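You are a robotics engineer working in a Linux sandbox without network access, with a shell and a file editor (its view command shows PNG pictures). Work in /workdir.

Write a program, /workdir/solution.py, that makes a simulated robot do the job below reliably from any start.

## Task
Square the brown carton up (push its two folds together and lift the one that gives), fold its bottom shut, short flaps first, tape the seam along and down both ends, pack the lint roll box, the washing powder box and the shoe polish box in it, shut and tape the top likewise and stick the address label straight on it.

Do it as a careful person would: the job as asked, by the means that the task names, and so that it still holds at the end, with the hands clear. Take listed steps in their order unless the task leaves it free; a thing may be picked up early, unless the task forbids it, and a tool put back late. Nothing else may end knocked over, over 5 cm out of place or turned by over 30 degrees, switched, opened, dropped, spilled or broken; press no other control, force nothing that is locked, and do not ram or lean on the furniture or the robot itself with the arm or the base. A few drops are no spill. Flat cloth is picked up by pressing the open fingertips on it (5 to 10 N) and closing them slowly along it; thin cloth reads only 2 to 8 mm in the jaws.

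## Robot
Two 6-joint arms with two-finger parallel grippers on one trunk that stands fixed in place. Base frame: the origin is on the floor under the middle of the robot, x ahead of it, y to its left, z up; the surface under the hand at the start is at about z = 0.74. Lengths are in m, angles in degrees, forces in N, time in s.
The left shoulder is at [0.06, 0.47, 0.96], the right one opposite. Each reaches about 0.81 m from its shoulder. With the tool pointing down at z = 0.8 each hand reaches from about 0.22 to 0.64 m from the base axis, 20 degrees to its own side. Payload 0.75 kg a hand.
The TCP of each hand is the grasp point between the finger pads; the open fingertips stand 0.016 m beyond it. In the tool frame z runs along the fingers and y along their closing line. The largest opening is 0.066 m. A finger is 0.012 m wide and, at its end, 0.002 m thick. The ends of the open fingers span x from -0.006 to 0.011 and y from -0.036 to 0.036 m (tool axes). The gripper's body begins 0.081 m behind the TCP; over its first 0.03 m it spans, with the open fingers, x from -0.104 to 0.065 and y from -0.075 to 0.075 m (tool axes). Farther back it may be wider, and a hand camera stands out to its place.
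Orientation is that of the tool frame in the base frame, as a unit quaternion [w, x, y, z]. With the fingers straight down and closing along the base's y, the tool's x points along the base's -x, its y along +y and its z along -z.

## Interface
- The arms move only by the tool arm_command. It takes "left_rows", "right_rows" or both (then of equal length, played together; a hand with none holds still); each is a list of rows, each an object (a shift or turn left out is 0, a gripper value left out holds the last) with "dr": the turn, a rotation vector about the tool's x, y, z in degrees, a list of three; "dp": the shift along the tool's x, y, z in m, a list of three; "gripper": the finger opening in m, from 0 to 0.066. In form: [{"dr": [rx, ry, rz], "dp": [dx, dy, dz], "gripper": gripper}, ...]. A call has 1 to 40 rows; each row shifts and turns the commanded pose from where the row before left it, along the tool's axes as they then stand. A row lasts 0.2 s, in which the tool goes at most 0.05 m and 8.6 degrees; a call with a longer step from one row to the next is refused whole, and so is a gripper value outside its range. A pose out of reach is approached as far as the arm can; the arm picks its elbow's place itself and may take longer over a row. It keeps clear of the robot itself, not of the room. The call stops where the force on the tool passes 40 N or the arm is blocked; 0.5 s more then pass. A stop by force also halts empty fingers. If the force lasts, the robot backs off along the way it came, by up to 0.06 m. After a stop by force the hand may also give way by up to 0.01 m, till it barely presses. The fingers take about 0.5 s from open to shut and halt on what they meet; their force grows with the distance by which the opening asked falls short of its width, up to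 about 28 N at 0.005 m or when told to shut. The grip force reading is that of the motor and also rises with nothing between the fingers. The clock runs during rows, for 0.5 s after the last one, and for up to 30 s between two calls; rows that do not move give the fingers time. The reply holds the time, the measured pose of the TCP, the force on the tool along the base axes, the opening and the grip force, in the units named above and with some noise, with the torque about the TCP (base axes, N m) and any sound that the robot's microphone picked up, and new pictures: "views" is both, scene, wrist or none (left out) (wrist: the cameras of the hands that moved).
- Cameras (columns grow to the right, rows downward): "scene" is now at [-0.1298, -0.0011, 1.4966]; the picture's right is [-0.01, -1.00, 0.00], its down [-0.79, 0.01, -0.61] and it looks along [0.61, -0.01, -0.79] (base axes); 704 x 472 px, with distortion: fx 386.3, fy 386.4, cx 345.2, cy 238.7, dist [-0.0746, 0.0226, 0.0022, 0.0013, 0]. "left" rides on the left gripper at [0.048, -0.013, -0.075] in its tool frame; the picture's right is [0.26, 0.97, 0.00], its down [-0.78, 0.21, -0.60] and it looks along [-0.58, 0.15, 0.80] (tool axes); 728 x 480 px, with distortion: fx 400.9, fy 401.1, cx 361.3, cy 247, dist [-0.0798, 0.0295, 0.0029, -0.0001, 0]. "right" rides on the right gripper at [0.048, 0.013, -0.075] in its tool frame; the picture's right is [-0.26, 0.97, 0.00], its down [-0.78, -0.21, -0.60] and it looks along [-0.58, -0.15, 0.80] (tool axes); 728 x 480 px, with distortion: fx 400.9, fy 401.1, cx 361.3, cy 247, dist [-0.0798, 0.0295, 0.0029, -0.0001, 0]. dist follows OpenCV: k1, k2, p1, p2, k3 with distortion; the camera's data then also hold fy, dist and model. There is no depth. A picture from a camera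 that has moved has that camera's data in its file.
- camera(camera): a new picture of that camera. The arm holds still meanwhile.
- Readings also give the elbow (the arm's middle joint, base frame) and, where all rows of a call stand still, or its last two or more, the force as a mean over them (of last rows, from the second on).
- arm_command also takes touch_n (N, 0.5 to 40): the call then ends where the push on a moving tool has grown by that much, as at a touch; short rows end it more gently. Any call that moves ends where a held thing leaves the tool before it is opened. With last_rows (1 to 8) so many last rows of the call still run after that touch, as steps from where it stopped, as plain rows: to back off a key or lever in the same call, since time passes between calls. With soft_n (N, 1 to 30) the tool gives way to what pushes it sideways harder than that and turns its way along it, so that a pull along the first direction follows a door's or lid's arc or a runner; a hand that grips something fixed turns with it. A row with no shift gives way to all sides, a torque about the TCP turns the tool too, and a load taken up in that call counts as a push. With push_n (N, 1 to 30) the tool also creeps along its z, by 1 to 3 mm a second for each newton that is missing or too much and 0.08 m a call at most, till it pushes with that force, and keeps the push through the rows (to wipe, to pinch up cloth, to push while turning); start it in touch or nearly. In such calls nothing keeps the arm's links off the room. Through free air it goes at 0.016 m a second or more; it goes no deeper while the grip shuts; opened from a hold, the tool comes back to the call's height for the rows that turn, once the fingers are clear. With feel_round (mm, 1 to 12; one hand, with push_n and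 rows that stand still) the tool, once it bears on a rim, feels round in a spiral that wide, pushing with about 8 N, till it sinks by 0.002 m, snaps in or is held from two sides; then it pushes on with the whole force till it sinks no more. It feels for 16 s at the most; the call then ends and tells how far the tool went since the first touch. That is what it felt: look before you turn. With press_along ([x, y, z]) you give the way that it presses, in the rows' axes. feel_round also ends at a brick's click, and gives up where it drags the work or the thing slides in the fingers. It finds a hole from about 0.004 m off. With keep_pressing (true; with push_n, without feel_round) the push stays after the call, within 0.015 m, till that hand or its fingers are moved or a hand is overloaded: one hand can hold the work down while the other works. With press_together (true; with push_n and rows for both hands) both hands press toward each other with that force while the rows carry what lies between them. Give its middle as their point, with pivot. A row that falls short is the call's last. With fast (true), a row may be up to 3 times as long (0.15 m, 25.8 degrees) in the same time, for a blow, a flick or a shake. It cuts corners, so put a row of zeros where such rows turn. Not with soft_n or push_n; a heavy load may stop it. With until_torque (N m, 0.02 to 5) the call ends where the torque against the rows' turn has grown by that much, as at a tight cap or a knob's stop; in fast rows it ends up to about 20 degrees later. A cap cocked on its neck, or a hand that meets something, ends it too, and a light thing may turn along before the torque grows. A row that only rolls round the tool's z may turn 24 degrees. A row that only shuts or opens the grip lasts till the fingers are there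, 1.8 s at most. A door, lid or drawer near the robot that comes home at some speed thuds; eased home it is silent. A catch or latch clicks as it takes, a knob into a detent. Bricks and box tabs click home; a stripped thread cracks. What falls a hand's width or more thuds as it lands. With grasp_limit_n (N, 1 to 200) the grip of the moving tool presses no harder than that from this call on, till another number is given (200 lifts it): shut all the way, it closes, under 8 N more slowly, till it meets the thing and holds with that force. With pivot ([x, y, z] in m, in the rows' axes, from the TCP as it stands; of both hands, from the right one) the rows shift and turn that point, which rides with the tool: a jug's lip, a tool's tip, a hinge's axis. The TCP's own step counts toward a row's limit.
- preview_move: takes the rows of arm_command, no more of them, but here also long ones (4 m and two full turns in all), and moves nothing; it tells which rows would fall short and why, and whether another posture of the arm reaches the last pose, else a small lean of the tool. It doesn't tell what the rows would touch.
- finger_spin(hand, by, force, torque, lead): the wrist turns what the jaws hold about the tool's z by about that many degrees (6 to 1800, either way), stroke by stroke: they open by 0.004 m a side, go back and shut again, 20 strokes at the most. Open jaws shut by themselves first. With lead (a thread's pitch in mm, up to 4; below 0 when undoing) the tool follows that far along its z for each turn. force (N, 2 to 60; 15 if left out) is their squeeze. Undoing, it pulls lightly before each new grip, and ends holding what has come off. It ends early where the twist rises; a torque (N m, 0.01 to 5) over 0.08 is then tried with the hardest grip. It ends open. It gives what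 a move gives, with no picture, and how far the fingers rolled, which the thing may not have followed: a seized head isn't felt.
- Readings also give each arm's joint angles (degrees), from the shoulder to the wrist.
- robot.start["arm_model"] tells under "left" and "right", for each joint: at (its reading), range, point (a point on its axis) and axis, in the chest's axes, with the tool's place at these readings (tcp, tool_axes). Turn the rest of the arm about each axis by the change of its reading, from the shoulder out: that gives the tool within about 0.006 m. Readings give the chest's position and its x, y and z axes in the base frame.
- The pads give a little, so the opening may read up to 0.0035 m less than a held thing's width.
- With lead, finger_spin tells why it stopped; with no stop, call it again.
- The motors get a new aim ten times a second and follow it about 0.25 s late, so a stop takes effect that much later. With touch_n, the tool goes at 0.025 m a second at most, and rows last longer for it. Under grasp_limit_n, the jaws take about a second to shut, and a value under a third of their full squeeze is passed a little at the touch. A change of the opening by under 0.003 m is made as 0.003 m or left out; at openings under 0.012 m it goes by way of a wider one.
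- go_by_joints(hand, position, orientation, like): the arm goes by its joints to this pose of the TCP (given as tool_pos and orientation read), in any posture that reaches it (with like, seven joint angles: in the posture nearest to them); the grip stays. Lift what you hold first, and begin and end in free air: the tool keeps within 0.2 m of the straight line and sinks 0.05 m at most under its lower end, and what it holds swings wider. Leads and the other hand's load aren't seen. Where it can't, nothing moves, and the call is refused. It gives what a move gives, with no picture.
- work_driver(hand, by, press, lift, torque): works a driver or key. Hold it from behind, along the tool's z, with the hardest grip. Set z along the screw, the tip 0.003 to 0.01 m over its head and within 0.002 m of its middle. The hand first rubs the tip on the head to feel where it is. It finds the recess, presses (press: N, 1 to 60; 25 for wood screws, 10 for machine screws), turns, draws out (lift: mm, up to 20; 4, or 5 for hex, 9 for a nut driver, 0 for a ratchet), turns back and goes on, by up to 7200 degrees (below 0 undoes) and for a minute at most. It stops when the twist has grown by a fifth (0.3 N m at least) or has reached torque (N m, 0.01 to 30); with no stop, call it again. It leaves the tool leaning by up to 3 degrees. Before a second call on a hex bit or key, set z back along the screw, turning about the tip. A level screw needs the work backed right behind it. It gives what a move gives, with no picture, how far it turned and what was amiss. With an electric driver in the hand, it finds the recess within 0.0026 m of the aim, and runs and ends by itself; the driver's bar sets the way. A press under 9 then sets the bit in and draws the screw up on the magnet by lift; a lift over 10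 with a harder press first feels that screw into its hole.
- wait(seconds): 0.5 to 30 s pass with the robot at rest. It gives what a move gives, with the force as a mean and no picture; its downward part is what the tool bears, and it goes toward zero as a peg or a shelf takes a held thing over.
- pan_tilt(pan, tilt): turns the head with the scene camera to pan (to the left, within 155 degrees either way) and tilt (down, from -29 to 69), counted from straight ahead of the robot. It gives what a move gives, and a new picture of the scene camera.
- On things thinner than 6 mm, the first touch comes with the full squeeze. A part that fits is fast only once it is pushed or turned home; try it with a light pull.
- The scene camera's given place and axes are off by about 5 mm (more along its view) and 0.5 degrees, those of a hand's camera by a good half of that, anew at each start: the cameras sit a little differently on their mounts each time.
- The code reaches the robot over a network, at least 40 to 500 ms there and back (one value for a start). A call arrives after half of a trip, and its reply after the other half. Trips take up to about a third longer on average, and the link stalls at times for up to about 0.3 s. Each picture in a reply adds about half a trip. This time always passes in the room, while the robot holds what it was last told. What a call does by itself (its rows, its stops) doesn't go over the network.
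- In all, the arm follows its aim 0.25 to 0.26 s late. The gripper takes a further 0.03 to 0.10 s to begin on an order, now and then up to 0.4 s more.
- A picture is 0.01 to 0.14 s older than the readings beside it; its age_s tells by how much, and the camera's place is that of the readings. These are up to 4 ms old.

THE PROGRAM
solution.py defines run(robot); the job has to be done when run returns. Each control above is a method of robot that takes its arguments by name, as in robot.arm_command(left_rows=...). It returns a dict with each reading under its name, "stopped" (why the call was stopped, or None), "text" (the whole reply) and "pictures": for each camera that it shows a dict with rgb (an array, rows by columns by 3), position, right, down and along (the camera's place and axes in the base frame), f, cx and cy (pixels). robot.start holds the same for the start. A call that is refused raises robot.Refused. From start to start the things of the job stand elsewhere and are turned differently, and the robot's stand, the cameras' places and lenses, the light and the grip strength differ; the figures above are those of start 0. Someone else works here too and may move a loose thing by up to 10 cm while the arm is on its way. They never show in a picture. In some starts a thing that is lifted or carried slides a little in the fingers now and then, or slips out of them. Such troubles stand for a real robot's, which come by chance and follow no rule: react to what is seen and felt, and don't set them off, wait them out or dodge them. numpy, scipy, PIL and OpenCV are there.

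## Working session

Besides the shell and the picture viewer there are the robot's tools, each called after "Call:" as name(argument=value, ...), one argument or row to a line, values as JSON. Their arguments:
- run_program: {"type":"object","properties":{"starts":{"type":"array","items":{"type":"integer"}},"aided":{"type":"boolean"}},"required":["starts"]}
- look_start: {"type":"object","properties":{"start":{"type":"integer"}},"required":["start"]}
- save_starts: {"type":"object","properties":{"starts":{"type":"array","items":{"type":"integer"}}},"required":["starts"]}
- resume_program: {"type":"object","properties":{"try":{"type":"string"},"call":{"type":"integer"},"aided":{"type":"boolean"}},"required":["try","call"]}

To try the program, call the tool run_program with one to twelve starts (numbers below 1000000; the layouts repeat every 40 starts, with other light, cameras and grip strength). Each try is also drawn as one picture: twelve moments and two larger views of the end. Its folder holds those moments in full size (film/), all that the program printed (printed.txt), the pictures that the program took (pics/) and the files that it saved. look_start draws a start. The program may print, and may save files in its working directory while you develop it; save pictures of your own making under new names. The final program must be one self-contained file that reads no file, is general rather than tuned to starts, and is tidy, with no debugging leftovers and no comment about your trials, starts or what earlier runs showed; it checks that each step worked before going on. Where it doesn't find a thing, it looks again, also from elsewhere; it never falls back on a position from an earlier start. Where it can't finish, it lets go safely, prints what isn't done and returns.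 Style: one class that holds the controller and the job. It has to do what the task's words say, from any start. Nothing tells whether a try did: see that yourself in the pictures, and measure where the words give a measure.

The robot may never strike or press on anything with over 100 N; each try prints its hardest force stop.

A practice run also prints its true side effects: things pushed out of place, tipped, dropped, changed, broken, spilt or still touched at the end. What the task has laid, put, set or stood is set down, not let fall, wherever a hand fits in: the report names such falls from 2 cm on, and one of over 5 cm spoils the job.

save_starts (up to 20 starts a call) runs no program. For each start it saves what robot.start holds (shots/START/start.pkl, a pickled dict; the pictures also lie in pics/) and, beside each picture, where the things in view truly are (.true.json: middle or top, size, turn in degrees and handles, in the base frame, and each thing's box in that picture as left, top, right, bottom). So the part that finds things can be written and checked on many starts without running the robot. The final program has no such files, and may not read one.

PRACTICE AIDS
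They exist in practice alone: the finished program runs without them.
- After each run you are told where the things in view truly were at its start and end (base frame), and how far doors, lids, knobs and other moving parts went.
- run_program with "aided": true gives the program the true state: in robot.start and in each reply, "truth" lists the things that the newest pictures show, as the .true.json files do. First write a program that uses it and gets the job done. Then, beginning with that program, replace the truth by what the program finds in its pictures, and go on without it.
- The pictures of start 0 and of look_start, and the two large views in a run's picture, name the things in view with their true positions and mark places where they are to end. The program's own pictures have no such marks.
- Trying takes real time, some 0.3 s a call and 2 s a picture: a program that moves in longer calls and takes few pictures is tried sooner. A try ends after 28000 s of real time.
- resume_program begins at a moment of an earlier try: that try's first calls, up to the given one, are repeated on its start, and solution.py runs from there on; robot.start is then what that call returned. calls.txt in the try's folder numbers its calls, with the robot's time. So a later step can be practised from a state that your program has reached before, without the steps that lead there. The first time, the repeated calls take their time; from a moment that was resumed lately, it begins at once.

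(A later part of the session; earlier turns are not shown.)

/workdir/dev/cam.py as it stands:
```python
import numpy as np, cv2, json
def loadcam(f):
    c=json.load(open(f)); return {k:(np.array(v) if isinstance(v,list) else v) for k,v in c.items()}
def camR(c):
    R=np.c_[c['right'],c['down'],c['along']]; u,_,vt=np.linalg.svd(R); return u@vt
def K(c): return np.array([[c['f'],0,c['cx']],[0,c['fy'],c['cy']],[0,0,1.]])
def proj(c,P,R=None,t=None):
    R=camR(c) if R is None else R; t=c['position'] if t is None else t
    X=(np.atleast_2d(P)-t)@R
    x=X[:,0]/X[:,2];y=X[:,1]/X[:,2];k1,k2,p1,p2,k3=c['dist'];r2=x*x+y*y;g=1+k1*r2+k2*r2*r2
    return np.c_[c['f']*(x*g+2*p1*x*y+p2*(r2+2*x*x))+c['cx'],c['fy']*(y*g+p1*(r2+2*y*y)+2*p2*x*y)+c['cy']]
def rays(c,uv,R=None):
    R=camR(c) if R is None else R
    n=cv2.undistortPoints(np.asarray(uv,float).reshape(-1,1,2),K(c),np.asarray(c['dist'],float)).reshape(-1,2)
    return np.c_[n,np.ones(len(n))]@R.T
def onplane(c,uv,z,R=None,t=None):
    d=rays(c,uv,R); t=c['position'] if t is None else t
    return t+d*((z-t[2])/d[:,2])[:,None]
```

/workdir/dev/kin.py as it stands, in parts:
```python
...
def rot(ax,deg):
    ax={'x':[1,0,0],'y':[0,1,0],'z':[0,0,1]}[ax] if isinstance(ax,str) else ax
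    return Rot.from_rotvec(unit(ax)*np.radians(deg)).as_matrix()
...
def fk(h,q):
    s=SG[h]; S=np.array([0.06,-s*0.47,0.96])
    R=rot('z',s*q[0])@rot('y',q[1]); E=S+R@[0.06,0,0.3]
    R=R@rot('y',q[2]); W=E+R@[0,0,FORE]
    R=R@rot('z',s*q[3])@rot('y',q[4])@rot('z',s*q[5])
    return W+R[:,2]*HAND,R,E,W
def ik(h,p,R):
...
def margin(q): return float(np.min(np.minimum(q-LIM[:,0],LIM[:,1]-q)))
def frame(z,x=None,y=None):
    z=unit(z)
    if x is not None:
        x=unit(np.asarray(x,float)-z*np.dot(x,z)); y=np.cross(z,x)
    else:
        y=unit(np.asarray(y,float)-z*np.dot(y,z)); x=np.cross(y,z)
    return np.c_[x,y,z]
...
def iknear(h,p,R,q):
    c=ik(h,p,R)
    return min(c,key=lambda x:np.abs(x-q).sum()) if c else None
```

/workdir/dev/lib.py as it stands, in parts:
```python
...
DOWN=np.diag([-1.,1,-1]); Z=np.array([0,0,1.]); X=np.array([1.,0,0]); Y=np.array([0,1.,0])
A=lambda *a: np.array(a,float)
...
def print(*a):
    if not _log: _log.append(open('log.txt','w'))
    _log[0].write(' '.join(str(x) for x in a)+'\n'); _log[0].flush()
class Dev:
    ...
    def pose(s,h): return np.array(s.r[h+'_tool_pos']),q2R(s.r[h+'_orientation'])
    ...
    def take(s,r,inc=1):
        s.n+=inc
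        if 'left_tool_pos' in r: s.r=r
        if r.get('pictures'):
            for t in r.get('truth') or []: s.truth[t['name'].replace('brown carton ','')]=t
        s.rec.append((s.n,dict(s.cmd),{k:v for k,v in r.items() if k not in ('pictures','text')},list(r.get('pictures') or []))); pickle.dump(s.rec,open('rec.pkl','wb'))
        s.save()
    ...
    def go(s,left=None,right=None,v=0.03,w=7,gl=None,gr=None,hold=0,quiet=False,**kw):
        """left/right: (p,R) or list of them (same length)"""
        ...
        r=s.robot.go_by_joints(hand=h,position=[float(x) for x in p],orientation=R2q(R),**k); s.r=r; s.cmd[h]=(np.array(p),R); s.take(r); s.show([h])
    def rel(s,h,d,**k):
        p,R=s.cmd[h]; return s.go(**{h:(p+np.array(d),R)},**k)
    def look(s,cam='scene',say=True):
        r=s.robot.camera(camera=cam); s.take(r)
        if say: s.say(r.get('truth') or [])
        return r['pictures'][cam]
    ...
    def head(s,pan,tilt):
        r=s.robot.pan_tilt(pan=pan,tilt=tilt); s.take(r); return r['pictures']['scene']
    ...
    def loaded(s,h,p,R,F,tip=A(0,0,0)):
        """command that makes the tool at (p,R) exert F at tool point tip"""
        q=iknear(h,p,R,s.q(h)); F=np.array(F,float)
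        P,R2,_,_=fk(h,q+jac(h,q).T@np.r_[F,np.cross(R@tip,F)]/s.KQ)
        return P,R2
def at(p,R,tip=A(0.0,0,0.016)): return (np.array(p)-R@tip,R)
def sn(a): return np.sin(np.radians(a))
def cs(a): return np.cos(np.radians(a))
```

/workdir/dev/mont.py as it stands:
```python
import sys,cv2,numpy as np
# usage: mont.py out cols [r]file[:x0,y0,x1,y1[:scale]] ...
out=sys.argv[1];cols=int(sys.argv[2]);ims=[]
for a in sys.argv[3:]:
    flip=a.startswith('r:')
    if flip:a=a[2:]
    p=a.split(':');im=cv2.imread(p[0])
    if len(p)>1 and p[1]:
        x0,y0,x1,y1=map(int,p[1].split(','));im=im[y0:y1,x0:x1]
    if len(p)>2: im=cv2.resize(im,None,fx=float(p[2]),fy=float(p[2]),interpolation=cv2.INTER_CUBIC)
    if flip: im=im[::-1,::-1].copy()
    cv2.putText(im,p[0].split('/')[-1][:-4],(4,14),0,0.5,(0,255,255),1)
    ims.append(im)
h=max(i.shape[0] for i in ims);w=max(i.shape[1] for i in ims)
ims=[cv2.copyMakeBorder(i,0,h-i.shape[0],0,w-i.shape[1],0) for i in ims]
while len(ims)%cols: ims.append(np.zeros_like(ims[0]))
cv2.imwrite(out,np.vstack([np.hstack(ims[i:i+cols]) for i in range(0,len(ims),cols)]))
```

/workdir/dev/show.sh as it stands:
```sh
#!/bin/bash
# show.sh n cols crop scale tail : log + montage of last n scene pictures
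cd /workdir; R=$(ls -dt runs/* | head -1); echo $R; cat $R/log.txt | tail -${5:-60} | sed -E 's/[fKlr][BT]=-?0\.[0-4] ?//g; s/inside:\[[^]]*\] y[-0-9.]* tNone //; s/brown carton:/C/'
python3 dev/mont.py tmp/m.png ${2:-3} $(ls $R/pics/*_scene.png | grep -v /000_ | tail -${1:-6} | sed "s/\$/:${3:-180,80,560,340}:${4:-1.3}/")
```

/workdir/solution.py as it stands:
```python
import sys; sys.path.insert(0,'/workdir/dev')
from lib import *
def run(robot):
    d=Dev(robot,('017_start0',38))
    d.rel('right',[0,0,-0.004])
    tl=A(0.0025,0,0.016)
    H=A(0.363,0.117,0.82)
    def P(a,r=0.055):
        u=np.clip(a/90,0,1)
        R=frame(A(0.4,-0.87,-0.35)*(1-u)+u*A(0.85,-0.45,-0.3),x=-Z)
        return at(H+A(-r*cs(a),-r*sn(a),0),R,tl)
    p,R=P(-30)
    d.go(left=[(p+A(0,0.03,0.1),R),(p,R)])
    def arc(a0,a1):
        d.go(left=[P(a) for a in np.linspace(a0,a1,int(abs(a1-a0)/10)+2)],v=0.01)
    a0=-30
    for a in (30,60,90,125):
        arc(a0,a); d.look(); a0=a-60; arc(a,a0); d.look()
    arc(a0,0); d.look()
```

```bash
cd /workdir; dev/show.sh 8 4 180,80,560,340 1.0 70
```

```text
runs/018_start0
#39 r [ 0.38   -0.0781  0.9176] lag [-5.5 -1.5 -4. ] [-1.5  0.9  0.5] F [1.6, 0.5, 4.7] w 0.0659 q [45 22 90 20 52 34]
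#40 l [0.3102 0.1618 0.8409] lag [0. 0. 0.] [0. 0. 0.] F [-2.0, 1.5, 3.6] w 0.0 q [  38   25  147  151   62 -175]
     ['left hand out of reach, approached as far as the arm can: row 16 (row 16: joint 6 at its end (1 is at the shoulder); short by 0.011 m and 1.0 degrees)']
#41 l [0.3113 0.1581 0.8357] lag [0. 0. 0.] [0. 0. 0.] F [-2.4, 2.8, 2.7] w 0.0 q [  39   26  146  151   63 -175]
     ['left hand out of reach, approached as far as the arm can: row 2 (row 2: joint 6 at its end (1 is at the shoulder); short by 0.008 m and 1.0 degrees)']
#42 T Kw=89.6 C[0.406, 0.004, 0.742] y-92.0 t0 lw=90.4 rw=90.4
#43 l [0.3131 0.1398 0.8351] lag [0. 0. 0.] [0. 0. 0.] F [-2.0, 3.0, 2.6] w 0.0 q [  45   27  144  161   61 -175]
     ['left hand out of reach, approached as far as the arm can: row 3 (row 3: joint 6 at its end (1 is at the shoulder); short by 0.01 m and 3.0 degrees)']
#44 T Kw=89.6 C[0.406, 0.004, 0.742] y-92.0 t0 lw=90.4 rw=90.4
#45 l [0.3151 0.1446 0.8348] lag [0. 0. 0.] [0. 0. 0.] F [0.7, -1.0, 2.4] w 0.0 q [  42   27  145  157   62 -176]
     ['left hand out of reach, approached as far as the arm can: row 2 (row 2: joint 6 at its end (1 is at the shoulder); short by 0.011 m and 2.0 degrees)']
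#46 T Kw=89.6 C[0.406, 0.004, 0.742] y-92.0 t0 lw=90.4 rw=90.4
#47 l [0.314  0.1398 0.8323] lag [0. 0. 0.] [0. 0. 0.] F [-3.0, 3.0, 2.7] w 0.0 q [  45   27  144  163   61 -175]
     ['left hand out of reach, approached as far as the arm can: row 2 (row 2: joint 6 at its end (1 is at the shoulder); short by 0.01 m and 4.0 degrees)']
#48 T Kw=89.6 C[0.406, 0.004, 0.742] y-92.0 t0 lw=90.4 rw=90.4
#49 l [0.3114 0.1361 0.8307] lag [0. 0. 0.] [0. 0. 0.] F [-3.7, 4.3, 3.2] w 0.0 q [  45   28  144  161   61 -176]
     ['left hand out of reach, approached as far as the arm can: row 2 (row 2: joint 6 at its end (1 is at the shoulder); short by 0.008 m and 3.0 degrees)']
#50 T Kw=89.7 C[0.406, 0.004, 0.742] y-92.0 t0 lB=4.1 lw=90.3 rw=90.3
#51 l [0.3194 0.1315 0.8297] lag [0. 0. 0.] [0. 0. 0.] F [-2.3, 6.7, 2.9] w 0.0 q [  47   28  143  167   61 -175]
     ['left hand out of reach, approached as far as the arm can: row 2 (row 2: joint 6 at its end (1 is at the shoulder); short by 0.009 m and 5.0 degrees)']
#52 T Kw=90.1 C[0.406, 0.003, 0.742] y-90.0 t0 lB=7.5 lw=89.9 rw=89.9
#53 l [0.3119 0.1155 0.8284] lag [0. 0. 0.] [0. 0. 0.] F [-4.0, 7.9, 3.1] w 0.0 q [  53   28  141  175   58 -175]
     ['left hand out of reach, approached as far as the arm can: row 3 (row 3: joint 4, 6 at its end (1 is at the shoulder); short by 0.009 m and 3.0 degrees)']
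#54 T Kw=90.7 C[0.409, 0.0, 0.742] y-90.0 t0 lB=20.6 lw=89.3 rw=89.3
#55 l [0.3124 0.1151 0.8285] lag [0. 0. 0.] [0. 0. 0.] F [-4.9, 8.5, 1.7] w 0.0 q [  53   28  141  175   58 -175]
     ['left hand out of reach, approached as far as the arm can: row 1 (row 1: joint 4, 6 at its end (1 is at the shoulder); short by 0.008 m and 3.0 degrees)']
#56 T Kw=90.7 C[0.409, 0.0, 0.742] y-90.0 t0 lB=21.2 lw=89.3 rw=89.3
#57 l [0.3134 0.1144 0.8295] lag [0. 0. 0.] [0. 0. 0.] F [-5.0, 9.0, 3.8] w 0.0 q [  53   28  141  176   58 -175]
     ['left hand out of reach, approached as far as the arm can: row 1 (row 1: joint 4, 6 at its end (1 is at the shoulder); short by 0.008 m and 3.0 degrees)']
#58 T Kw=90.7 C[0.409, 0.0, 0.742] y-90.0 t0 lB=22.9 lw=89.3 rw=89.3
```

View /workdir/tmp/m.png

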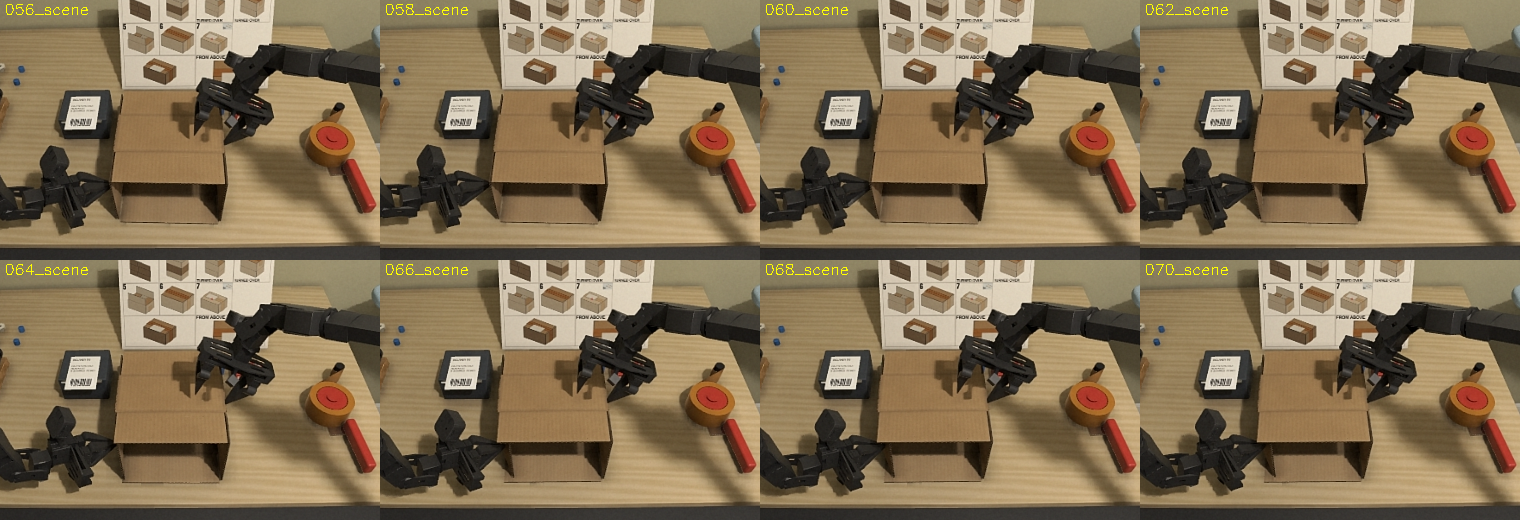

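```bash
cd /workdir; python3 - <<'E'
s=open('dev/lib.py').read()
s=s.replace("    def rel(s,h,d,**k):","""    def best(s,h,p,R):
        return max(ik(h,p,R),key=lambda q:-abs(q[3])-abs(q[5])*.5-1000*(margin(q)<0))
    def jgo(s,h,p,R,q=None,**k):
        q=s.best(h,p,R) if q is None else q; q0=iknear(h,*s.cmd[h],s.q(h)); n=int(np.abs(q-q0).max()/5)+2
        print('jgo',h,q0.round(),q.round())
        return s.go(**{h:[fk(h,q0+(q-q0)*(i+1)/n)[:2] for i in range(n)]},v=0.045,w=8.4,**k)
    def rel(s,h,d,**k):""")
open('dev/lib.py','w').write(s)
s=open('solution.py').read()
s=s.replace("d.go(left=[(p+A(0,0.03,0.1),R),(p,R)])","d.jgo('left',p+A(0,0.03,0.1),R); d.go(left=(p,R))")
open('solution.py','w').write(s)
E
```

```text
(no output)
```

Call:
resume_program(
  try="017_start0",
  call=38,
  aided=true,
)

```text
start 0: the program ran to its end; ended at 80 s after 21 calls; force stops 0; side effects: post carton right is still touched; post carton back is still touched; picture: runs/019_start0/film.png
truly, at the start (base frame, m): brown carton middle [0.405, 0.005, 0.742], turned -90.0 degrees; lint roll box middle [0.595, 0.079, 0.763], turned 138.0 degrees; brown carton inside top [0.36, 0.005, 0.818], turned -90.0 degrees; washing powder box middle [0.629, -0.098, 0.76], turned 10.0 degrees; shoe polish box middle [0.6, -0.205, 0.758], turned -177.0 degrees; address label middle [0.55, 0.22, 0.815], turned -90.0 degrees; brown carton back bottom flap middle [0.316, -0.145, 0.751], turned to 0.0 degrees (shut 90.0, open 0.0); brown carton back wall middle [0.405, -0.145, 0.751], turned to 178.0 degrees (shut 90.0, open 0.0); brown carton left bottom flap middle [0.32, 0.04, 0.748], turned to 0.0 degrees (shut 90.0, open 0.0); brown carton front bottom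 flap middle [0.316, 0.005, 0.742], turned to 0.0 degrees (shut 90.0, open 0.0); brown carton back top flap middle [0.494, -0.145, 0.751], turned to 0.0 degrees (shut 90.0, open 0.0); brown carton left wall middle [0.405, 0.04, 0.748], turned to 2.0 degrees (shut 90.0, open 0.0); brown carton left top flap middle [0.49, 0.04, 0.748], turned to 0.0 degrees (shut 90.0, open 0.0); brown carton front top flap middle [0.494, 0.005, 0.742], turned to 0.0 degrees (shut 90.0, open 0.0); label feeder middle [0.576, 0.22, 0.777], turned -90.0 degrees; red tape gun middle [0.444, -0.403, 0.769], turned 5.0 degrees
truly, at the end (base frame, m): brown carton middle [0.441, -0.013, 0.742], turned -109.0 degrees; lint roll box middle [0.624, 0.069, 0.763], turned 167.0 degrees; washing powder box middle [0.629, -0.098, 0.76], turned 10.0 degrees; shoe polish box middle [0.6, -0.205, 0.758], turned -177.0 degrees; address label middle [0.55, 0.22, 0.815], turned -90.0 degrees; brown carton left bottom flap middle [0.394, 0.112, 0.819], turned to 14.3 degrees (shut 90.0, open 0.0); brown carton back wall middle [0.442, -0.01, 0.895], turned to 88.7 degrees (shut 90.0, open 0.0); brown carton back bottom flap middle [0.357, 0.018, 0.895], turned to 0.0 degrees (shut 90.0, open 0.0); brown carton right wall middle [0.405, -0.118, 0.819], turned to 91.3 degrees (shut 90.0, open 0.0); brown carton right bottom flap middle [0.325, -0.091, 0.819], turned to -0.0 degrees (shut 90.0, open 0.0); brown carton front bottom flap middle [0.356, 0.015, 0.742], turned to 0.1 degrees (shut 90.0, open 0.0); brown carton back top flap middle [0.526, -0.038, 0.895], turned to 0.0 degrees (shut 90.0, open 0.0); brown carton right top flap middle [0.486, -0.145, 0.819], turned to -0.0 degrees (shut 90.0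, open 0.0); brown carton left wall middle [0.477, 0.094, 0.819], turned to 91.3 degrees (shut 90.0, open 0.0); brown carton left top flap middle [0.557, 0.067, 0.819], turned to 0.0 degrees (shut 90.0, open 0.0); label feeder middle [0.576, 0.22, 0.777], turned -90.0 degrees
truly, parts that move: brown carton back bottom flap turns from 90 (shut) to 0 (open) degrees: 0 at the start, 0 to 0 on the way, 0 at the end; brown carton back wall turns from 90 (shut) to 0 (open) degrees: 178 at the start, 87.8 to 178 on the way, 88.7 at the end; brown carton left bottom flap turns from 90 (shut) to 0 (open) degrees: 0 at the start, 0 to 44.8 on the way, 14.3 at the end; brown carton front bottom flap turns from 90 (shut) to 0 (open) degrees: 0 at the start, 0 to 0.1 on the way, 0.1 at the end; brown carton back top flap turns from 90 (shut) to 0 (open) degrees: 0 at the start, 0 to 0 on the way, 0 at the end; brown carton left wall turns from 90 (shut) to 0 (open) degrees: 2 at the start, 2 to 92.2 on the way, 91.3 at the end; brown carton left top flap turns from 90 (shut) to 0 (open) degrees: 0 at the start, 0 to 0 on the way, 0 at the end; brown carton front top flap turns from 90 (shut) to 0 (open) degrees: 0 at the start, 0 to 0 on the way, 0 at the end
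```

```bash
cd /workdir; dev/show.sh 8 4 180,80,560,340 1.0 70
```

```text
runs/019_start0
#39 r [ 0.38   -0.0781  0.9176] lag [-5.5 -1.5 -4. ] [-1.5  0.9  0.5] F [1.6, 0.5, 4.7] w 0.0659 q [45 22 90 20 52 34]
jgo left [  9.  -1. 116.  45.  65. -10.] [ 33.   0. 151. -43. -47.  20.]
#40 l [0.3116 0.1871 0.929 ] lag [-2.2  0.3 -1.2] [-0.1  0.4 -0.3] F [1.9, -2.5, -0.8] w 0.0 q [ 33   0 151 -43 -47  20]
#41 l [0.3108 0.1586 0.8297] lag [-1.4 -1.2 -1.9] [-0.1  0.   0.1] F [-2.2, 2.7, 2.3] w 0.0 q [ 39  28 146 -27 -65   3]
#42 l [0.3089 0.1082 0.8269] lag [-2.1 -7.4  0.9] [-0.5  0.  -0.3] F [-4.2, 8.7, 3.2] w 0.0 q [ 58  30 140   6 -59  -2]
#43 T Kw=89.4 C[0.407, -0.001, 0.742] y-89.0 t0 lB=24.2 lw=90.6 rw=90.6
#44 l [0.3109 0.1577 0.8237] lag [-1.5 -0.3  4.1] [-0.4 -0.2 -0.4] F [1.9, -1.6, -6.4] w 0.0 q [ 40  29 146 -26 -65   2]
#45 T Kw=89.3 C[0.407, -0.001, 0.742] y-89.0 t0 lB=8.8 lw=90.7 rw=90.7
#46 l [0.3242 0.0827 0.8266] lag [ 0.4 -4.1  1. ] [-0.6  0.2  0.1] F [-3.5, 6.0, 1.9] w 0.0 q [ 66  32 132  29 -57  -9]
#47 T Kw=87.9 C[0.424, -0.009, 0.742] y-98.0 t0 lB=44.8 lw=92.1 rw=92.1
#48 l [0.3038 0.1295 0.8234] lag [-1.7  0.4  4.4] [-0.4  0.1 -0.4] F [2.1, -2.4, -4.6] w 0.0 q [ 46  30 143 -20 -63   2]
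#49 T Kw=87.9 C[0.424, -0.009, 0.742] y-98.0 t0 lB=19.4 lw=92.1 rw=92.1
#50 l [0.3508 0.0709 0.8275] lag [-0.6 -2.1 -0.3] [-0.3  0.3  0.3] F [-1.4, 2.5, 3.0] w 0.0 q [ 68  36 123  47 -57 -16]
#51 T Kw=87.8 C[0.431, -0.012, 0.742] y-103.0 t0 lB=18.4 lw=92.2 rw=92.2
#52 l [0.3091 0.1015 0.8215] lag [-2.3 -0.7  6.3] [-1.   0.2 -0.2] F [1.4, -3.0, -4.9] w 0.0 q [ 58  31 139   6 -59  -2]
#53 T Kw=87.8 C[0.431, -0.012, 0.742] y-103.0 t0 lB=18.3 lw=92.2 rw=92.2
#54 l [0.3788 0.0788 0.8292] lag [ 2.9 -0.1 -2. ] [-0.3  0.4  0.6] F [-2.2, 2.1, 2.1] w 0.0 q [ 63  36 122  42 -56 -15]
#55 T Kw=88.7 C[0.441, -0.013, 0.742] y-109.0 t0 lB=13.4 lw=91.3 rw=91.3
#56 l [0.3299 0.0776 0.8192] lag [-1.4 -1.6  8.3] [-0.9  0.  -0. ] F [0.8, -3.5, -4.5] w 0.0 q [ 66  34 129  33 -57 -10]
#57 T Kw=88.7 C[0.441, -0.013, 0.742] y-109.0 t0 lB=14.3 lw=91.3 rw=91.3
#58 l [0.3042 0.1297 0.824 ] lag [-2.1  0.2  3.8] [-0.4  0.2 -0.4] F [2.7, -2.9, -4.9] w 0.0 q [ 46  30 143 -20 -63   2]
#59 T Kw=88.7 C[0.441, -0.013, 0.742] y-109.0 t0 lB=14.3 lw=91.3 rw=91.3
```

```bash
cd /workdir; python3 - <<'E'
s=open('solution.py').read()
s=s.replace("d.rel('right',[0,0,-0.004])","""d.rel('right',[0,0,-0.004])
    tip=A(0.0025,-0.033,0.016); p,R=d.pose('right'); t=p+R@tip
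    for a,F in ((12,5),(4,5),(-3,6),(-4,18)):
        d.go(right=d.loaded('right',*at(t,frame(A(0,sn(a),-cs(a)),x=-X),tip),A(0,0,-F),A(0,0,0.016)),w=3)
    d.look()""").replace("(30,60,90,125)","(60,90,120,145)").replace("a0=a-60","a0=a-85").replace("v=0.01)","v=0.01,quiet=True)")
open('solution.py','w').write(s)
E
```

```text
(no output)
```

Call:
resume_program(
  try="017_start0",
  call=38,
  aided=true,
)

```text
start 0: the program ran to its end; ended at 88 s after 26 calls; force stops 0; side effects: post carton back is still touched; picture: runs/020_start0/film.png
truly, at the start (base frame, m): brown carton middle [0.405, 0.005, 0.742], turned -90.0 degrees; lint roll box middle [0.595, 0.079, 0.763], turned 138.0 degrees; brown carton inside top [0.36, 0.005, 0.818], turned -90.0 degrees; washing powder box middle [0.629, -0.098, 0.76], turned 10.0 degrees; shoe polish box middle [0.6, -0.205, 0.758], turned -177.0 degrees; address label middle [0.55, 0.22, 0.815], turned -90.0 degrees; brown carton back bottom flap middle [0.316, -0.145, 0.751], turned to 0.0 degrees (shut 90.0, open 0.0); brown carton back wall middle [0.405, -0.145, 0.751], turned to 178.0 degrees (shut 90.0, open 0.0); brown carton left bottom flap middle [0.32, 0.04, 0.748], turned to 0.0 degrees (shut 90.0, open 0.0); brown carton front bottom flap middle [0.316, 0.005, 0.742], turned to 0.0 degrees (shut 90.0, open 0.0); brown carton back top flap middle [0.494, -0.145, 0.751], turned to 0.0 degrees (shut 90.0, open 0.0); brown carton left wall middle [0.405, 0.04, 0.748], turned to 2.0 degrees (shut 90.0, open 0.0); brown carton left top flap middle [0.49, 0.04, 0.748], turned to 0.0 degrees (shut 90.0, open 0.0); brown carton front top flap middle [0.494, 0.005, 0.742],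 turned to 0.0 degrees (shut 90.0, open 0.0); label feeder middle [0.576, 0.22, 0.777], turned -90.0 degrees; red tape gun middle [0.444, -0.403, 0.769], turned 5.0 degrees
truly, at the end (base frame, m): brown carton middle [0.422, 0.005, 0.742], turned -98.0 degrees; lint roll box middle [0.605, 0.076, 0.763], turned 146.0 degrees; washing powder box middle [0.629, -0.098, 0.76], turned 10.0 degrees; shoe polish box middle [0.6, -0.205, 0.758], turned -177.0 degrees; address label middle [0.55, 0.22, 0.815], turned -90.0 degrees; brown carton back wall middle [0.421, -0.002, 0.895], turned to 92.7 degrees (shut 90.0, open 0.0); brown carton right wall middle [0.405, -0.109, 0.819], turned to 87.3 degrees (shut 90.0, open 0.0); brown carton left bottom flap middle [0.396, 0.081, 0.817], turned to 105.5 degrees (shut 90.0, open 0.0); brown carton back bottom flap middle [0.333, 0.011, 0.896], turned to -0.4 degrees (shut 90.0, open 0.0); brown carton right bottom flap middle [0.321, -0.097, 0.818], turned to -0.0 degrees (shut 90.0, open 0.0); brown carton back top flap middle [0.509, -0.015, 0.895], turned to 0.0 degrees (shut 90.0, open 0.0); brown carton left wall middle [0.438, 0.112, 0.819], turned to 87.3 degrees (shut 90.0, open 0.0); brown carton front bottom flap middle [0.334, 0.018, 0.742], turned to 0.1 degrees (shut 90.0, open 0.0); brown carton right top flap middle [0.489, -0.122, 0.818], turned to -0.0 degrees (shut 90.0, open 0.0); brown carton left top flap middle [0.522, 0.099, 0.819], turned to 0.0 degrees (shut 90.0, open 0.0); label feeder middle [0.576, 0.22, 0.777], turned -90.0 degrees
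truly, parts that move: brown carton back bottom flap turns from 90 (shut) to 0 (open) degrees: 0 at the start, -0.4 to 0 on the way, -0.4 at the end; brown carton back wall turns from 90 (shut) to 0 (open) degrees: 178 at the start, 88.8 to 178 on the way, 92.7 at the end; brown carton left bottom flap turns from 90 (shut) to 0 (open) degrees: 0 at the start, 0 to 106.1 on the way, 105.5 at the end; brown carton front bottom flap turns from 90 (shut) to 0 (open) degrees: 0 at the start, 0 to 0.1 on the way, 0.1 at the end; brown carton back top flap turns from 90 (shut) to 0 (open) degrees: 0 at the start, 0 to 0 on the way, 0 at the end; brown carton left wall turns from 90 (shut) to 0 (open) degrees: 2 at the start, 2 to 91.2 on the way, 87.3 at the end; brown carton left top flap turns from 90 (shut) to 0 (open) degrees: 0 at the start, 0 to 0 on the way, 0 at the end; brown carton front top flap turns from 90 (shut) to 0 (open) degrees: 0 at the start, 0 to 0 on the way, 0 at the end
```

```bash
cd /workdir; dev/show.sh 8 4 180,80,560,340 1.0 70
```

```text
runs/020_start0
#39 r [ 0.38   -0.0781  0.9176] lag [-5.5 -1.5 -4. ] [-1.5  0.9  0.5] F [1.6, 0.5, 4.7] w 0.0659 q [45 22 90 20 52 34]
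#40 r [ 0.3816 -0.0728  0.9134] lag [-2.6 -3.  -8.1] [-2.1  0.9  0.4] F [-6.6, -5.7, 5.3] w 0.0659 q [48 27 81 10 62 44]
#41 r [ 0.3823 -0.0706  0.909 ] lag [-3.2 -1.9 -7.7] [-2.   1.2  0.3] F [-6.2, -6.0, 5.6] w 0.0659 q [50 32 73  3 71 49]
#42 r [ 0.3841 -0.0658  0.9097] lag [ -5.2  -4.6 -13.5] [-2.7  1.6 -0.3] F [-5.1, -5.0, 8.7] w 0.0659 q [52 36 65 -2 79 52]
#43 r [ 0.3844 -0.0642  0.9098] lag [ -9.   -9.9 -30.2] [-4.6  3.1 -0.3] F [-4.8, -4.8, 20.5] w 0.0659 q [52 37 64 -2 80 52]
#44 T Kw=88.9 C[0.407, 0.004, 0.742] y-91.0 t0 lw=91.1 rw=91.1
jgo left [  9.  -1. 116.  45.  65. -10.] [ 33.   0. 151. -43. -47.  20.]
#45 l [0.3119 0.1888 0.9304] lag [-2.5 -1.4 -2.6] [ 0.4  0.7 -0.4] F [0.5, -0.7, 1.1] w 0.0 q [ 33   0 151 -43 -47  20]
#46 l [0.309  0.1599 0.8287] lag [ 0.4 -2.5 -0.9] [-0.1 -0.1 -0.1] F [-2.5, 1.8, 3.7] w 0.0 q [ 39  28 147 -27 -65   2]
#48 T Kw=89.4 C[0.407, 0.004, 0.742] y-91.0 t0 lB=61.9 lw=90.6 rw=90.6
#50 T Kw=89.4 C[0.407, 0.004, 0.742] y-91.0 t0 lB=29.4 lw=90.6 rw=90.6
#52 T Kw=89.4 C[0.407, 0.004, 0.742] y-91.0 t0 lB=89.0 lw=90.6 rw=90.6
#54 T Kw=89.4 C[0.407, 0.004, 0.742] y-91.0 t0 lB=44.0 lw=90.6 rw=90.6
#56 T Kw=91.8 C[0.415, 0.006, 0.742] y-95.0 t0 lB=98.9 lw=88.3 rw=88.3
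#58 T Kw=91.8 C[0.415, 0.006, 0.742] y-95.0 t0 lB=50.9 lw=88.2 rw=88.2
#60 T Kw=92.7 C[0.422, 0.005, 0.742] y-98.0 t0 lB=106.1 lw=87.3 rw=87.3
#62 T Kw=92.7 C[0.422, 0.005, 0.742] y-98.0 t0 lB=105.8 lw=87.3 rw=87.3
#64 T Kw=92.7 C[0.422, 0.005, 0.742] y-98.0 t0 lB=105.5 lw=87.3 rw=87.3
```

View /workdir/tmp/m.png

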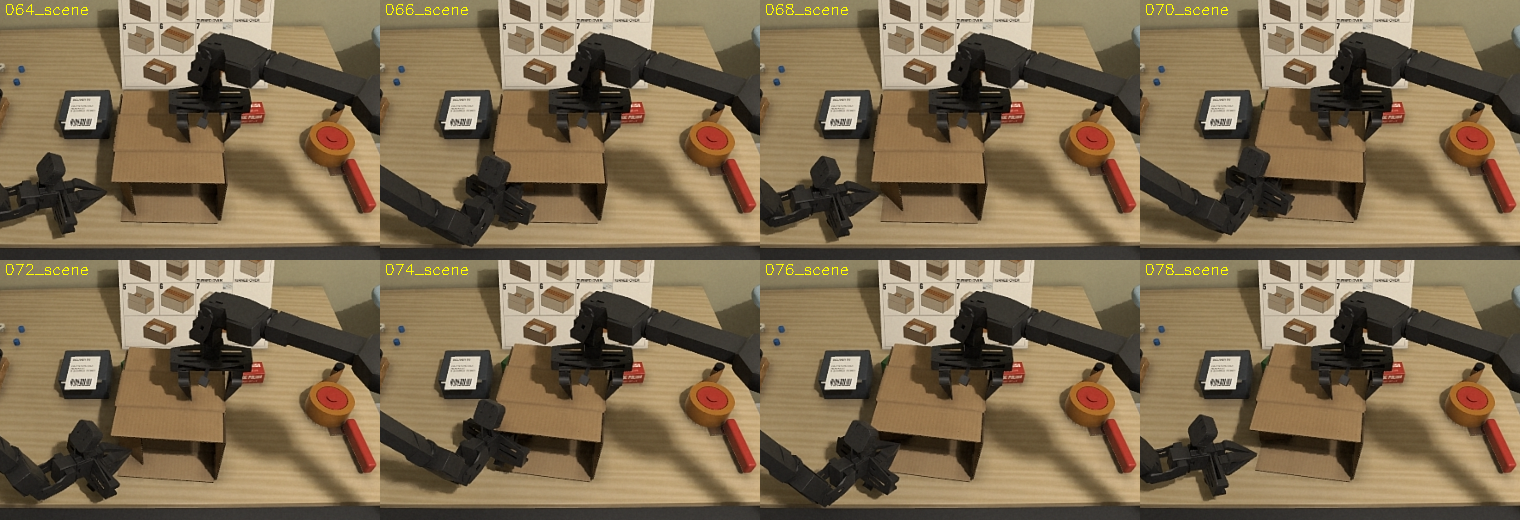

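```bash
cd /workdir; cat > solution.py <<'E'
import sys; sys.path.insert(0,'/workdir/dev')
from lib import *
def run(robot):
    d=Dev(robot,('020_start0',58))
    tl=A(0.0025,0,0.016)
    c=np.array(d.truth['back wall']['centre']); yaw=d.truth['brown carton']['yaw']+90; M=rot('z',yaw)
    H=c+M@A(-0.051,0.07,0)
    def P(a,r=0.06):
        R=frame(A(0.6,-0.6,-0.55),x=-Z)
        return at(H+M@A(-r*cs(a),0,-r*sn(a)),R,tl)
    d.rel('left',[-0.02,0.06,0.0]); d.rel('left',[0,0.0,0.1])
    p,R=P(-25)
    d.jgo('left',p+A(0,0.05,0.03),R); d.go(left=(p,R))
    def arc(a0,a1):
        d.go(left=[P(a) for a in np.linspace(a0,a1,int(abs(a1-a0)/10)+2)],v=0.005,hold=2)
    a0=-25
    for a in (5,15,25,40,60,85):
        arc(a0,a); d.look(); a0=a
    arc(a0,0); d.look()
E
```

```text
(no output)
```

Call:
resume_program(
  try="020_start0",
  call=58,
  aided=true,
)

```text
start 0: the program ran to its end; ended at 105 s after 18 calls; force stops 3, the hardest at 40 N; side effects: post carton back is still touched; post carton back bottom is still touched; picture: runs/021_start0/film.png
truly, at the start (base frame, m): brown carton middle [0.405, 0.005, 0.742], turned -90.0 degrees; lint roll box middle [0.595, 0.079, 0.763], turned 138.0 degrees; brown carton inside top [0.36, 0.005, 0.818], turned -90.0 degrees; washing powder box middle [0.629, -0.098, 0.76], turned 10.0 degrees; shoe polish box middle [0.6, -0.205, 0.758], turned -177.0 degrees; address label middle [0.55, 0.22, 0.815], turned -90.0 degrees; brown carton back bottom flap middle [0.316, -0.145, 0.751], turned to 0.0 degrees (shut 90.0, open 0.0); brown carton back wall middle [0.405, -0.145, 0.751], turned to 178.0 degrees (shut 90.0, open 0.0); brown carton left bottom flap middle [0.32, 0.04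, 0.748], turned to 0.0 degrees (shut 90.0, open 0.0); brown carton front bottom flap middle [0.316, 0.005, 0.742], turned to 0.0 degrees (shut 90.0, open 0.0); brown carton back top flap middle [0.494, -0.145, 0.751], turned to 0.0 degrees (shut 90.0, open 0.0); brown carton left wall middle [0.405, 0.04, 0.748], turned to 2.0 degrees (shut 90.0, open 0.0); brown carton left top flap middle [0.49, 0.04, 0.748], turned to 0.0 degrees (shut 90.0, open 0.0); brown carton front top flap middle [0.494, 0.005, 0.742], turned to 0.0 degrees (shut 90.0, open 0.0); label feeder middle [0.576, 0.22, 0.777], turned -90.0 degrees; red tape gun middle [0.444, -0.403, 0.769], turned 5.0 degrees
truly, at the end (base frame, m): brown carton middle [0.415, 0.006, 0.742], turned -95.0 degrees; lint roll box middle [0.598, 0.079, 0.763], turned 140.0 degrees; washing powder box middle [0.629, -0.098, 0.76], turned 10.0 degrees; shoe polish box middle [0.6, -0.205, 0.758], turned -177.0 degrees; address label middle [0.55, 0.22, 0.815], turned -90.0 degrees; brown carton back bottom flap middle [0.326, 0.005, 0.893], turned to 3.2 degrees (shut 90.0, open 0.0); brown carton back wall middle [0.415, -0.002, 0.895], turned to 93.3 degrees (shut 90.0, open 0.0); brown carton left bottom flap middle [0.351, 0.09, 0.817], turned to 50.9 degrees (shut 90.0, open 0.0); brown carton right wall middle [0.406, -0.109, 0.818], turned to 86.7 degrees (shut 90.0, open 0.0); brown carton right bottom flap middle [0.321, -0.102, 0.818], turned to -0.0 degrees (shut 90.0, open 0.0); brown carton left wall middle [0.424, 0.114, 0.819], turned to 86.7 degrees (shut 90.0, open 0.0); brown carton back top flap middle [0.503, -0.009, 0.895], turned to 0.0 degrees (shut 90.0, open 0.0); brown carton right top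 flap middle [0.49, -0.116, 0.818], turned to -0.0 degrees (shut 90.0, open 0.0); brown carton front bottom flap middle [0.327, 0.014, 0.742], turned to -0.0 degrees (shut 90.0, open 0.0); brown carton left top flap middle [0.509, 0.107, 0.819], turned to 0.0 degrees (shut 90.0, open 0.0); label feeder middle [0.576, 0.22, 0.777], turned -90.0 degrees
truly, parts that move: brown carton back bottom flap turns from 90 (shut) to 0 (open) degrees: 0 at the start, -0.1 to 8.3 on the way, 3.2 at the end; brown carton back wall turns from 90 (shut) to 0 (open) degrees: 178 at the start, 88.8 to 178 on the way, 93.3 at the end; brown carton left bottom flap turns from 90 (shut) to 0 (open) degrees: 0 at the start, 0 to 98.9 on the way, 50.9 at the end; brown carton front bottom flap turns from 90 (shut) to 0 (open) degrees: 0 at the start, 0 to 0.1 on the way, -0 at the end; brown carton back top flap turns from 90 (shut) to 0 (open) degrees: 0 at the start, 0 to 0 on the way, 0 at the end; brown carton left wall turns from 90 (shut) to 0 (open) degrees: 2 at the start, 2 to 91.2 on the way, 86.7 at the end; brown carton left top flap turns from 90 (shut) to 0 (open) degrees: 0 at the start, 0 to 0 on the way, 0 at the end; brown carton front top flap turns from 90 (shut) to 0 (open) degrees: 0 at the start, 0 to 0 on the way, 0 at the end
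```

```bash
cd /workdir; dev/show.sh 8 4 180,80,560,340 1.0 70; cat > solution.py <<'E'
import sys; sys.path.insert(0,'/workdir/dev')
from lib import *
def run(robot):
    d=Dev(robot,('020_start0',64))
    d.rel('left',[-0.02,0.06,0.0]); d.rel('right',[0,0,0.07],v=0.005); d.look()
    d.take(robot.wait(seconds=20)); d.look()
E
```

```text
runs/021_start0
#59 l [0.2919 0.156  0.8231] lag [-2.9  0.5  4.7] [-0.8  0.3 -0. ] F [1.0, -1.8, -6.0] w 0.0 q [ 56  29 150   6 -68  -1]
#60 l [0.2902 0.1581 0.923 ] lag [-1.2 -1.6  4.8] [-0.3  0.1 -0. ] F [1.1, -1.2, -4.5] w 0.0 q [ 56   1 152   7 -43  -4]
jgo left [ 57.  -0. 152.   8. -42.  -4.] [ 59.  -7. 138.  59. -13. -51.]
#61 l [0.3066 0.1434 0.9517] lag [ 1.  -4.9  9.5] [-1.1 -0.1 -0.1] F [-0.3, -1.1, -2.3] w 0.0 q [ 59  -7 139  57 -14 -49]
#62 l [0.3068 0.0922 0.9288] lag [ 0.8 -3.7  2.4] [-0.3  0.3  0. ] F [-0.9, 4.3, 1.3] w 0.0 q [ 64   4 132  54 -20 -42]
#63 l [0.3052 0.0863 0.9102] lag [-3.   2.6 -9.6] [1.1 1.4 0.1] F [-0.8, 1.1, 7.4] w 0.0 q [ 65   8 133  43 -25 -30]
#64 T KB=6.5 Kw=92.0 C[0.415, 0.006, 0.742] y-95.0 t0 lB=50.9 lw=88.0 rw=88.0
#65 l [0.3056 0.0826 0.9084] lag [ -1.6   6.2 -18.1] [2.1 2.2 0.5] F [-2.3, 1.9, 14.5] w 0.0 q [ 65  10 133  40 -27 -27]
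#66 T KB=8.0 Kw=93.2 C[0.415, 0.006, 0.742] y-95.0 t0 lB=51.1 lw=86.8 rw=86.8
#67 l [0.3072 0.0778 0.908 ] lag [  0.4  10.7 -27.6] [3.2 3.  1. ] F [-3.1, 3.8, 22.3] w 0.0 q [ 65  11 132  37 -28 -24]
#68 T KB=8.2 Kw=93.3 C[0.415, 0.006, 0.742] y-95.0 t0 lB=51.3 lw=86.7 rw=86.7
#69 l [0.3145 0.07   0.9088] lag [  1.5  17.7 -41.6] [5.  4.4 1.6] F [-5.8, 5.4, 31.1] w 0.0 q [ 64  13 131  31 -30 -20]
#70 T KB=8.3 Kw=93.4 C[0.415, 0.006, 0.742] y-95.0 t0 lB=51.4 lw=86.6 rw=86.6
#71 l [0.3271 0.061  0.9118] lag [0. 0. 0.] [0. 0. 0.] F [1.2, -2.2, 1.7] w 0.0 q [ 62  14 129  27 -32 -16]
     ['stopped in row 7 (left hand): the force on the tool passed its limit at 40 N (the readings are from after the stop)']
#72 T KB=7.8 Kw=93.1 C[0.415, 0.006, 0.742] y-95.0 t0 lB=51.3 lw=86.9 rw=86.9
#73 l [0.3323 0.0602 0.9128] lag [0. 0. 0.] [0. 0. 0.] F [0.7, -2.1, 2.4] w 0.0 q [ 62  15 128  26 -31 -16]
     ['stopped in row 15 (left hand): the force on the tool passed its limit at 40 N (the readings are from after the stop)']
#74 T KB=7.5 Kw=93.4 C[0.415, 0.006, 0.742] y-95.0 t0 lB=50.9 lw=86.6 rw=86.6
#75 l [0.3533 0.0554 0.916 ] lag [0. 0. 0.] [0. 0. 0.] F [1.1, -0.8, 3.8] w 0.0 q [ 59  17 126  21 -31 -13]
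     ['stopped in row 15 (left hand): the force on the tool passed its limit at 40 N (the readings are from after the stop)']
#76 T KB=3.2 Kw=93.3 C[0.415, 0.006, 0.742] y-95.0 t0 lB=50.9 lw=86.7 rw=86.7
```

Call:
resume_program(
  try="020_start0",
  call=64,
  aided=true,
)

```text
start 0: the program ran to its end; ended at 114 s after 5 calls; force stops 0; side effects: none; picture: runs/022_start0/film.png
truly, at the start (base frame, m): brown carton middle [0.405, 0.005, 0.742], turned -90.0 degrees; lint roll box middle [0.595, 0.079, 0.763], turned 138.0 degrees; brown carton inside top [0.36, 0.005, 0.818], turned -90.0 degrees; washing powder box middle [0.629, -0.098, 0.76], turned 10.0 degrees; shoe polish box middle [0.6, -0.205, 0.758], turned -177.0 degrees; address label middle [0.55, 0.22, 0.815], turned -90.0 degrees; brown carton back bottom flap middle [0.316, -0.145, 0.751], turned to 0.0 degrees (shut 90.0, open 0.0); brown carton back wall middle [0.405, -0.145, 0.751], turned to 178.0 degrees (shut 90.0, open 0.0); brown carton left bottom flap middle [0.32, 0.04, 0.748], turned to 0.0 degrees (shut 90.0, open 0.0); brown carton front bottom flap middle [0.316, 0.005, 0.742], turned to 0.0 degrees (shut 90.0, open 0.0); brown carton back top flap middle [0.494, -0.145, 0.751], turned to 0.0 degrees (shut 90.0, open 0.0); brown carton left wall middle [0.405, 0.04, 0.748], turned to 2.0 degrees (shut 90.0, open 0.0); brown carton left top flap middle [0.49, 0.04, 0.748], turned to 0.0 degrees (shut 90.0, open 0.0); brown carton front top flap middle [0.494, 0.005, 0.742], turned to 0.0 degrees (shut 90.0, open 0.0); label feeder middle [0.576, 0.22, 0.777], turned -90.0 degrees; red tape gun middle [0.444, -0.403, 0.769], turned 5.0 degrees
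truly, at the end (base frame, m): brown carton middle [0.414, 0.0, 0.742], turned -100.0 degrees; lint roll box middle [0.605, 0.076, 0.763], turned 146.0 degrees; shoe polish box middle [0.6, -0.205, 0.758], turned -177.0 degrees; address label middle [0.55, 0.22, 0.815], turned -90.0 degrees; brown carton back wall middle [0.412, -0.007, 0.895], turned to 92.6 degrees (shut 90.0, open 0.0); brown carton back bottom flap middle [0.325, 0.008, 0.896], turned to -0.4 degrees (shut 90.0, open 0.0); brown carton right wall middle [0.394, -0.114, 0.819], turned to 87.4 degrees (shut 90.0, open 0.0); brown carton back top flap middle [0.5, -0.022, 0.895], turned to 0.0 degrees (shut 90.0, open 0.0); brown carton right bottom flap middle [0.31, -0.099, 0.818], turned to -0.0 degrees (shut 90.0, open 0.0); brown carton left bottom flap middle [0.38, 0.077, 0.817], turned to 90.0 degrees (shut 90.0, open 0.0); brown carton right top flap middle [0.478, -0.128, 0.818], turned to -0.0 degrees (shut 90.0, open 0.0); brown carton left wall middle [0.432, 0.107, 0.819], turned to 87.4 degrees (shut 90.0, open 0.0); brown carton front bottom flap middle [0.326, 0.015, 0.742], turned to 1.0 degrees (shut 90.0, open 0.0); brown carton front top flap middle [0.501, -0.015, 0.742], turned to 0.3 degrees (shut 90.0, open 0.0); brown carton left top flap middle [0.516, 0.092, 0.819], turned to 0.0 degrees (shut 90.0, open 0.0); label feeder middle [0.576, 0.22, 0.777], turned -90.0 degrees
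truly, parts that move: brown carton back bottom flap turns from 90 (shut) to 0 (open) degrees: 0 at the start, -0.4 to 0 on the way, -0.4 at the end; brown carton back wall turns from 90 (shut) to 0 (open) degrees: 178 at the start, 91.8 to 178 on the way, 92.6 at the end; brown carton left bottom flap turns from 90 (shut) to 0 (open) degrees: 0 at the start, 0 to 106.1 on the way, 90 at the end; brown carton front bottom flap turns from 90 (shut) to 0 (open) degrees: 0 at the start, 0 to 1 on the way, 1 at the end; brown carton back top flap turns from 90 (shut) to 0 (open) degrees: 0 at the start, 0 to 0 on the way, 0 at the end; brown carton left wall turns from 90 (shut) to 0 (open) degrees: 2 at the start, 2 to 88.2 on the way, 87.4 at the end; brown carton left top flap turns from 90 (shut) to 0 (open) degrees: 0 at the start, 0 to 0 on the way, 0 at the end; brown carton front top flap turns from 90 (shut) to 0 (open) degrees: 0 at the start, 0 to 0.3 on the way, 0.3 at the end
```

```bash
cd /workdir; cat > solution.py <<'E'
import sys; sys.path.insert(0,'/workdir/dev')
from lib import *
def run(robot):
    d=Dev(robot)
    d.head(0,52)
    g=d.truth['red tape gun']; M=rot('z',g['yaw']); Hd=np.array(g['handles'][0]); print(g)
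    R=M@DOWN
    d.go(left=(A(0.35,0.4,1.05),DOWN),right=(Hd+M@A(0.12,0,0.16),R),gr=0.066); d.look('right')
    d.go(right=(Hd+M@A(0.17,0,0.10),R)); d.look('right')
    d.go(right=(Hd+M@A(0.0,0,0.10),R)); d.look('right')
    d.go(right=(Hd+M@A(0.0,0,0.0),R),v=0.015); d.look('right')
    d.go(gr=0.0,hold=3); d.look('right')
    d.rel('right',[0,0,0.15],hold=3); d.look('scene'); print(d.truth['red tape gun'],d.r.get('right_mean force'))
    # gun upright: tool z along +y rotated
    for yaw,p in ((45,A(0.33,-0.05,1.12)),):
        z=A(cs(yaw),sn(yaw),0); Rg=frame(z,x=Z)
        d.jgo('right',p,Rg); d.look(); print(d.truth['red tape gun'])
E
```

```text
(no output)
```

Call:
run_program(
  starts=[0],
  aided=true,
)

```text
start 0: the program ran to its end; ended at 21 s after 15 calls; force stops 0; side effects: post gun is still touched; picture: runs/023_start0/film.png
truly, at the start (base frame, m): brown carton middle [0.405, 0.005, 0.742], turned -90.0 degrees; lint roll box middle [0.595, 0.079, 0.763], turned 138.0 degrees; brown carton inside top [0.36, 0.005, 0.818], turned -90.0 degrees; washing powder box middle [0.629, -0.098, 0.76], turned 10.0 degrees; shoe polish box middle [0.6, -0.205, 0.758], turned -177.0 degrees; address label middle [0.55, 0.22, 0.815], turned -90.0 degrees; brown carton back bottom flap middle [0.316, -0.145, 0.751], turned to 0.0 degrees (shut 90.0, open 0.0); brown carton back wall middle [0.405, -0.145, 0.751], turned to 178.0 degrees (shut 90.0, open 0.0); brown carton left bottom flap middle [0.32, 0.04, 0.748], turned to 0.0 degrees (shut 90.0, open 0.0); brown carton front bottom flap middle [0.316, 0.005, 0.742], turned to 0.0 degrees (shut 90.0, open 0.0); brown carton back top flap middle [0.494, -0.145, 0.751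], turned to 0.0 degrees (shut 90.0, open 0.0); brown carton left wall middle [0.405, 0.04, 0.748], turned to 2.0 degrees (shut 90.0, open 0.0); brown carton left top flap middle [0.49, 0.04, 0.748], turned to 0.0 degrees (shut 90.0, open 0.0); brown carton front top flap middle [0.494, 0.005, 0.742], turned to 0.0 degrees (shut 90.0, open 0.0); label feeder middle [0.576, 0.22, 0.777], turned -90.0 degrees; red tape gun middle [0.444, -0.403, 0.769], turned 5.0 degrees
truly, at the end (base frame, m): brown carton middle [0.405, 0.005, 0.742], turned -90.0 degrees; lint roll box middle [0.595, 0.079, 0.763], turned 138.0 degrees; brown carton inside top [0.36, 0.005, 0.818], turned -90.0 degrees; washing powder box middle [0.629, -0.098, 0.76], turned 10.0 degrees; shoe polish box middle [0.602, -0.203, 0.758], turned -175.0 degrees; address label middle [0.55, 0.22, 0.815], turned -90.0 degrees; red tape gun middle [0.393, -0.026, 1.023], turned 49.0 degrees; twin castor middle [0.555, 0.482, 0.784], turned -90.0 degrees; twin castor middle [0.555, 0.558, 0.784], turned -90.0 degrees; brown carton back bottom flap middle [0.316, -0.145, 0.751], turned to 0.0 degrees (shut 90.0, open 0.0); brown carton front bottom flap middle [0.316, 0.005, 0.742], turned to 0.0 degrees (shut 90.0, open 0.0); brown carton back wall middle [0.405, -0.145, 0.751], turned to 178.0 degrees (shut 90.0, open 0.0); brown carton left bottom flap middle [0.32, 0.04, 0.748], turned to 0.0 degrees (shut 90.0, open 0.0); brown carton left wall middle [0.405, 0.04, 0.748], turned to 2.0 degrees (shut 90.0, open 0.0); twin castor middle [0.635, 0.482, 0.784], turned -90.0 degrees; brown carton back top flap middle [0.494, -0.145, 0.751], turned to 0.0 degrees (shut 90.0, open 0.0)
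truly, parts that move: brown carton back bottom flap turns from 90 (shut) to 0 (open) degrees: 0 at the start, 0 to 0 on the way, 0 at the end; brown carton back wall turns from 90 (shut) to 0 (open) degrees: 178 at the start, 178 to 178 on the way, 178 at the end; brown carton left bottom flap turns from 90 (shut) to 0 (open) degrees: 0 at the start, 0 to 0 on the way, 0 at the end; brown carton front bottom flap turns from 90 (shut) to 0 (open) degrees: 0 at the start, 0 to 0 on the way, 0 at the end; brown carton back top flap turns from 90 (shut) to 0 (open) degrees: 0 at the start, 0 to 0 on the way, 0 at the end; brown carton left wall turns from 90 (shut) to 0 (open) degrees: 2 at the start, 2 to 2 on the way, 2 at the end; brown carton left top flap turns from 90 (shut) to 0 (open) degrees: 0 at the start, 0 to 0 on the way, 0 at the end; brown carton front top flap turns from 90 (shut) to 0 (open) degrees: 0 at the start, 0 to 0 on the way, 0 at the end
```

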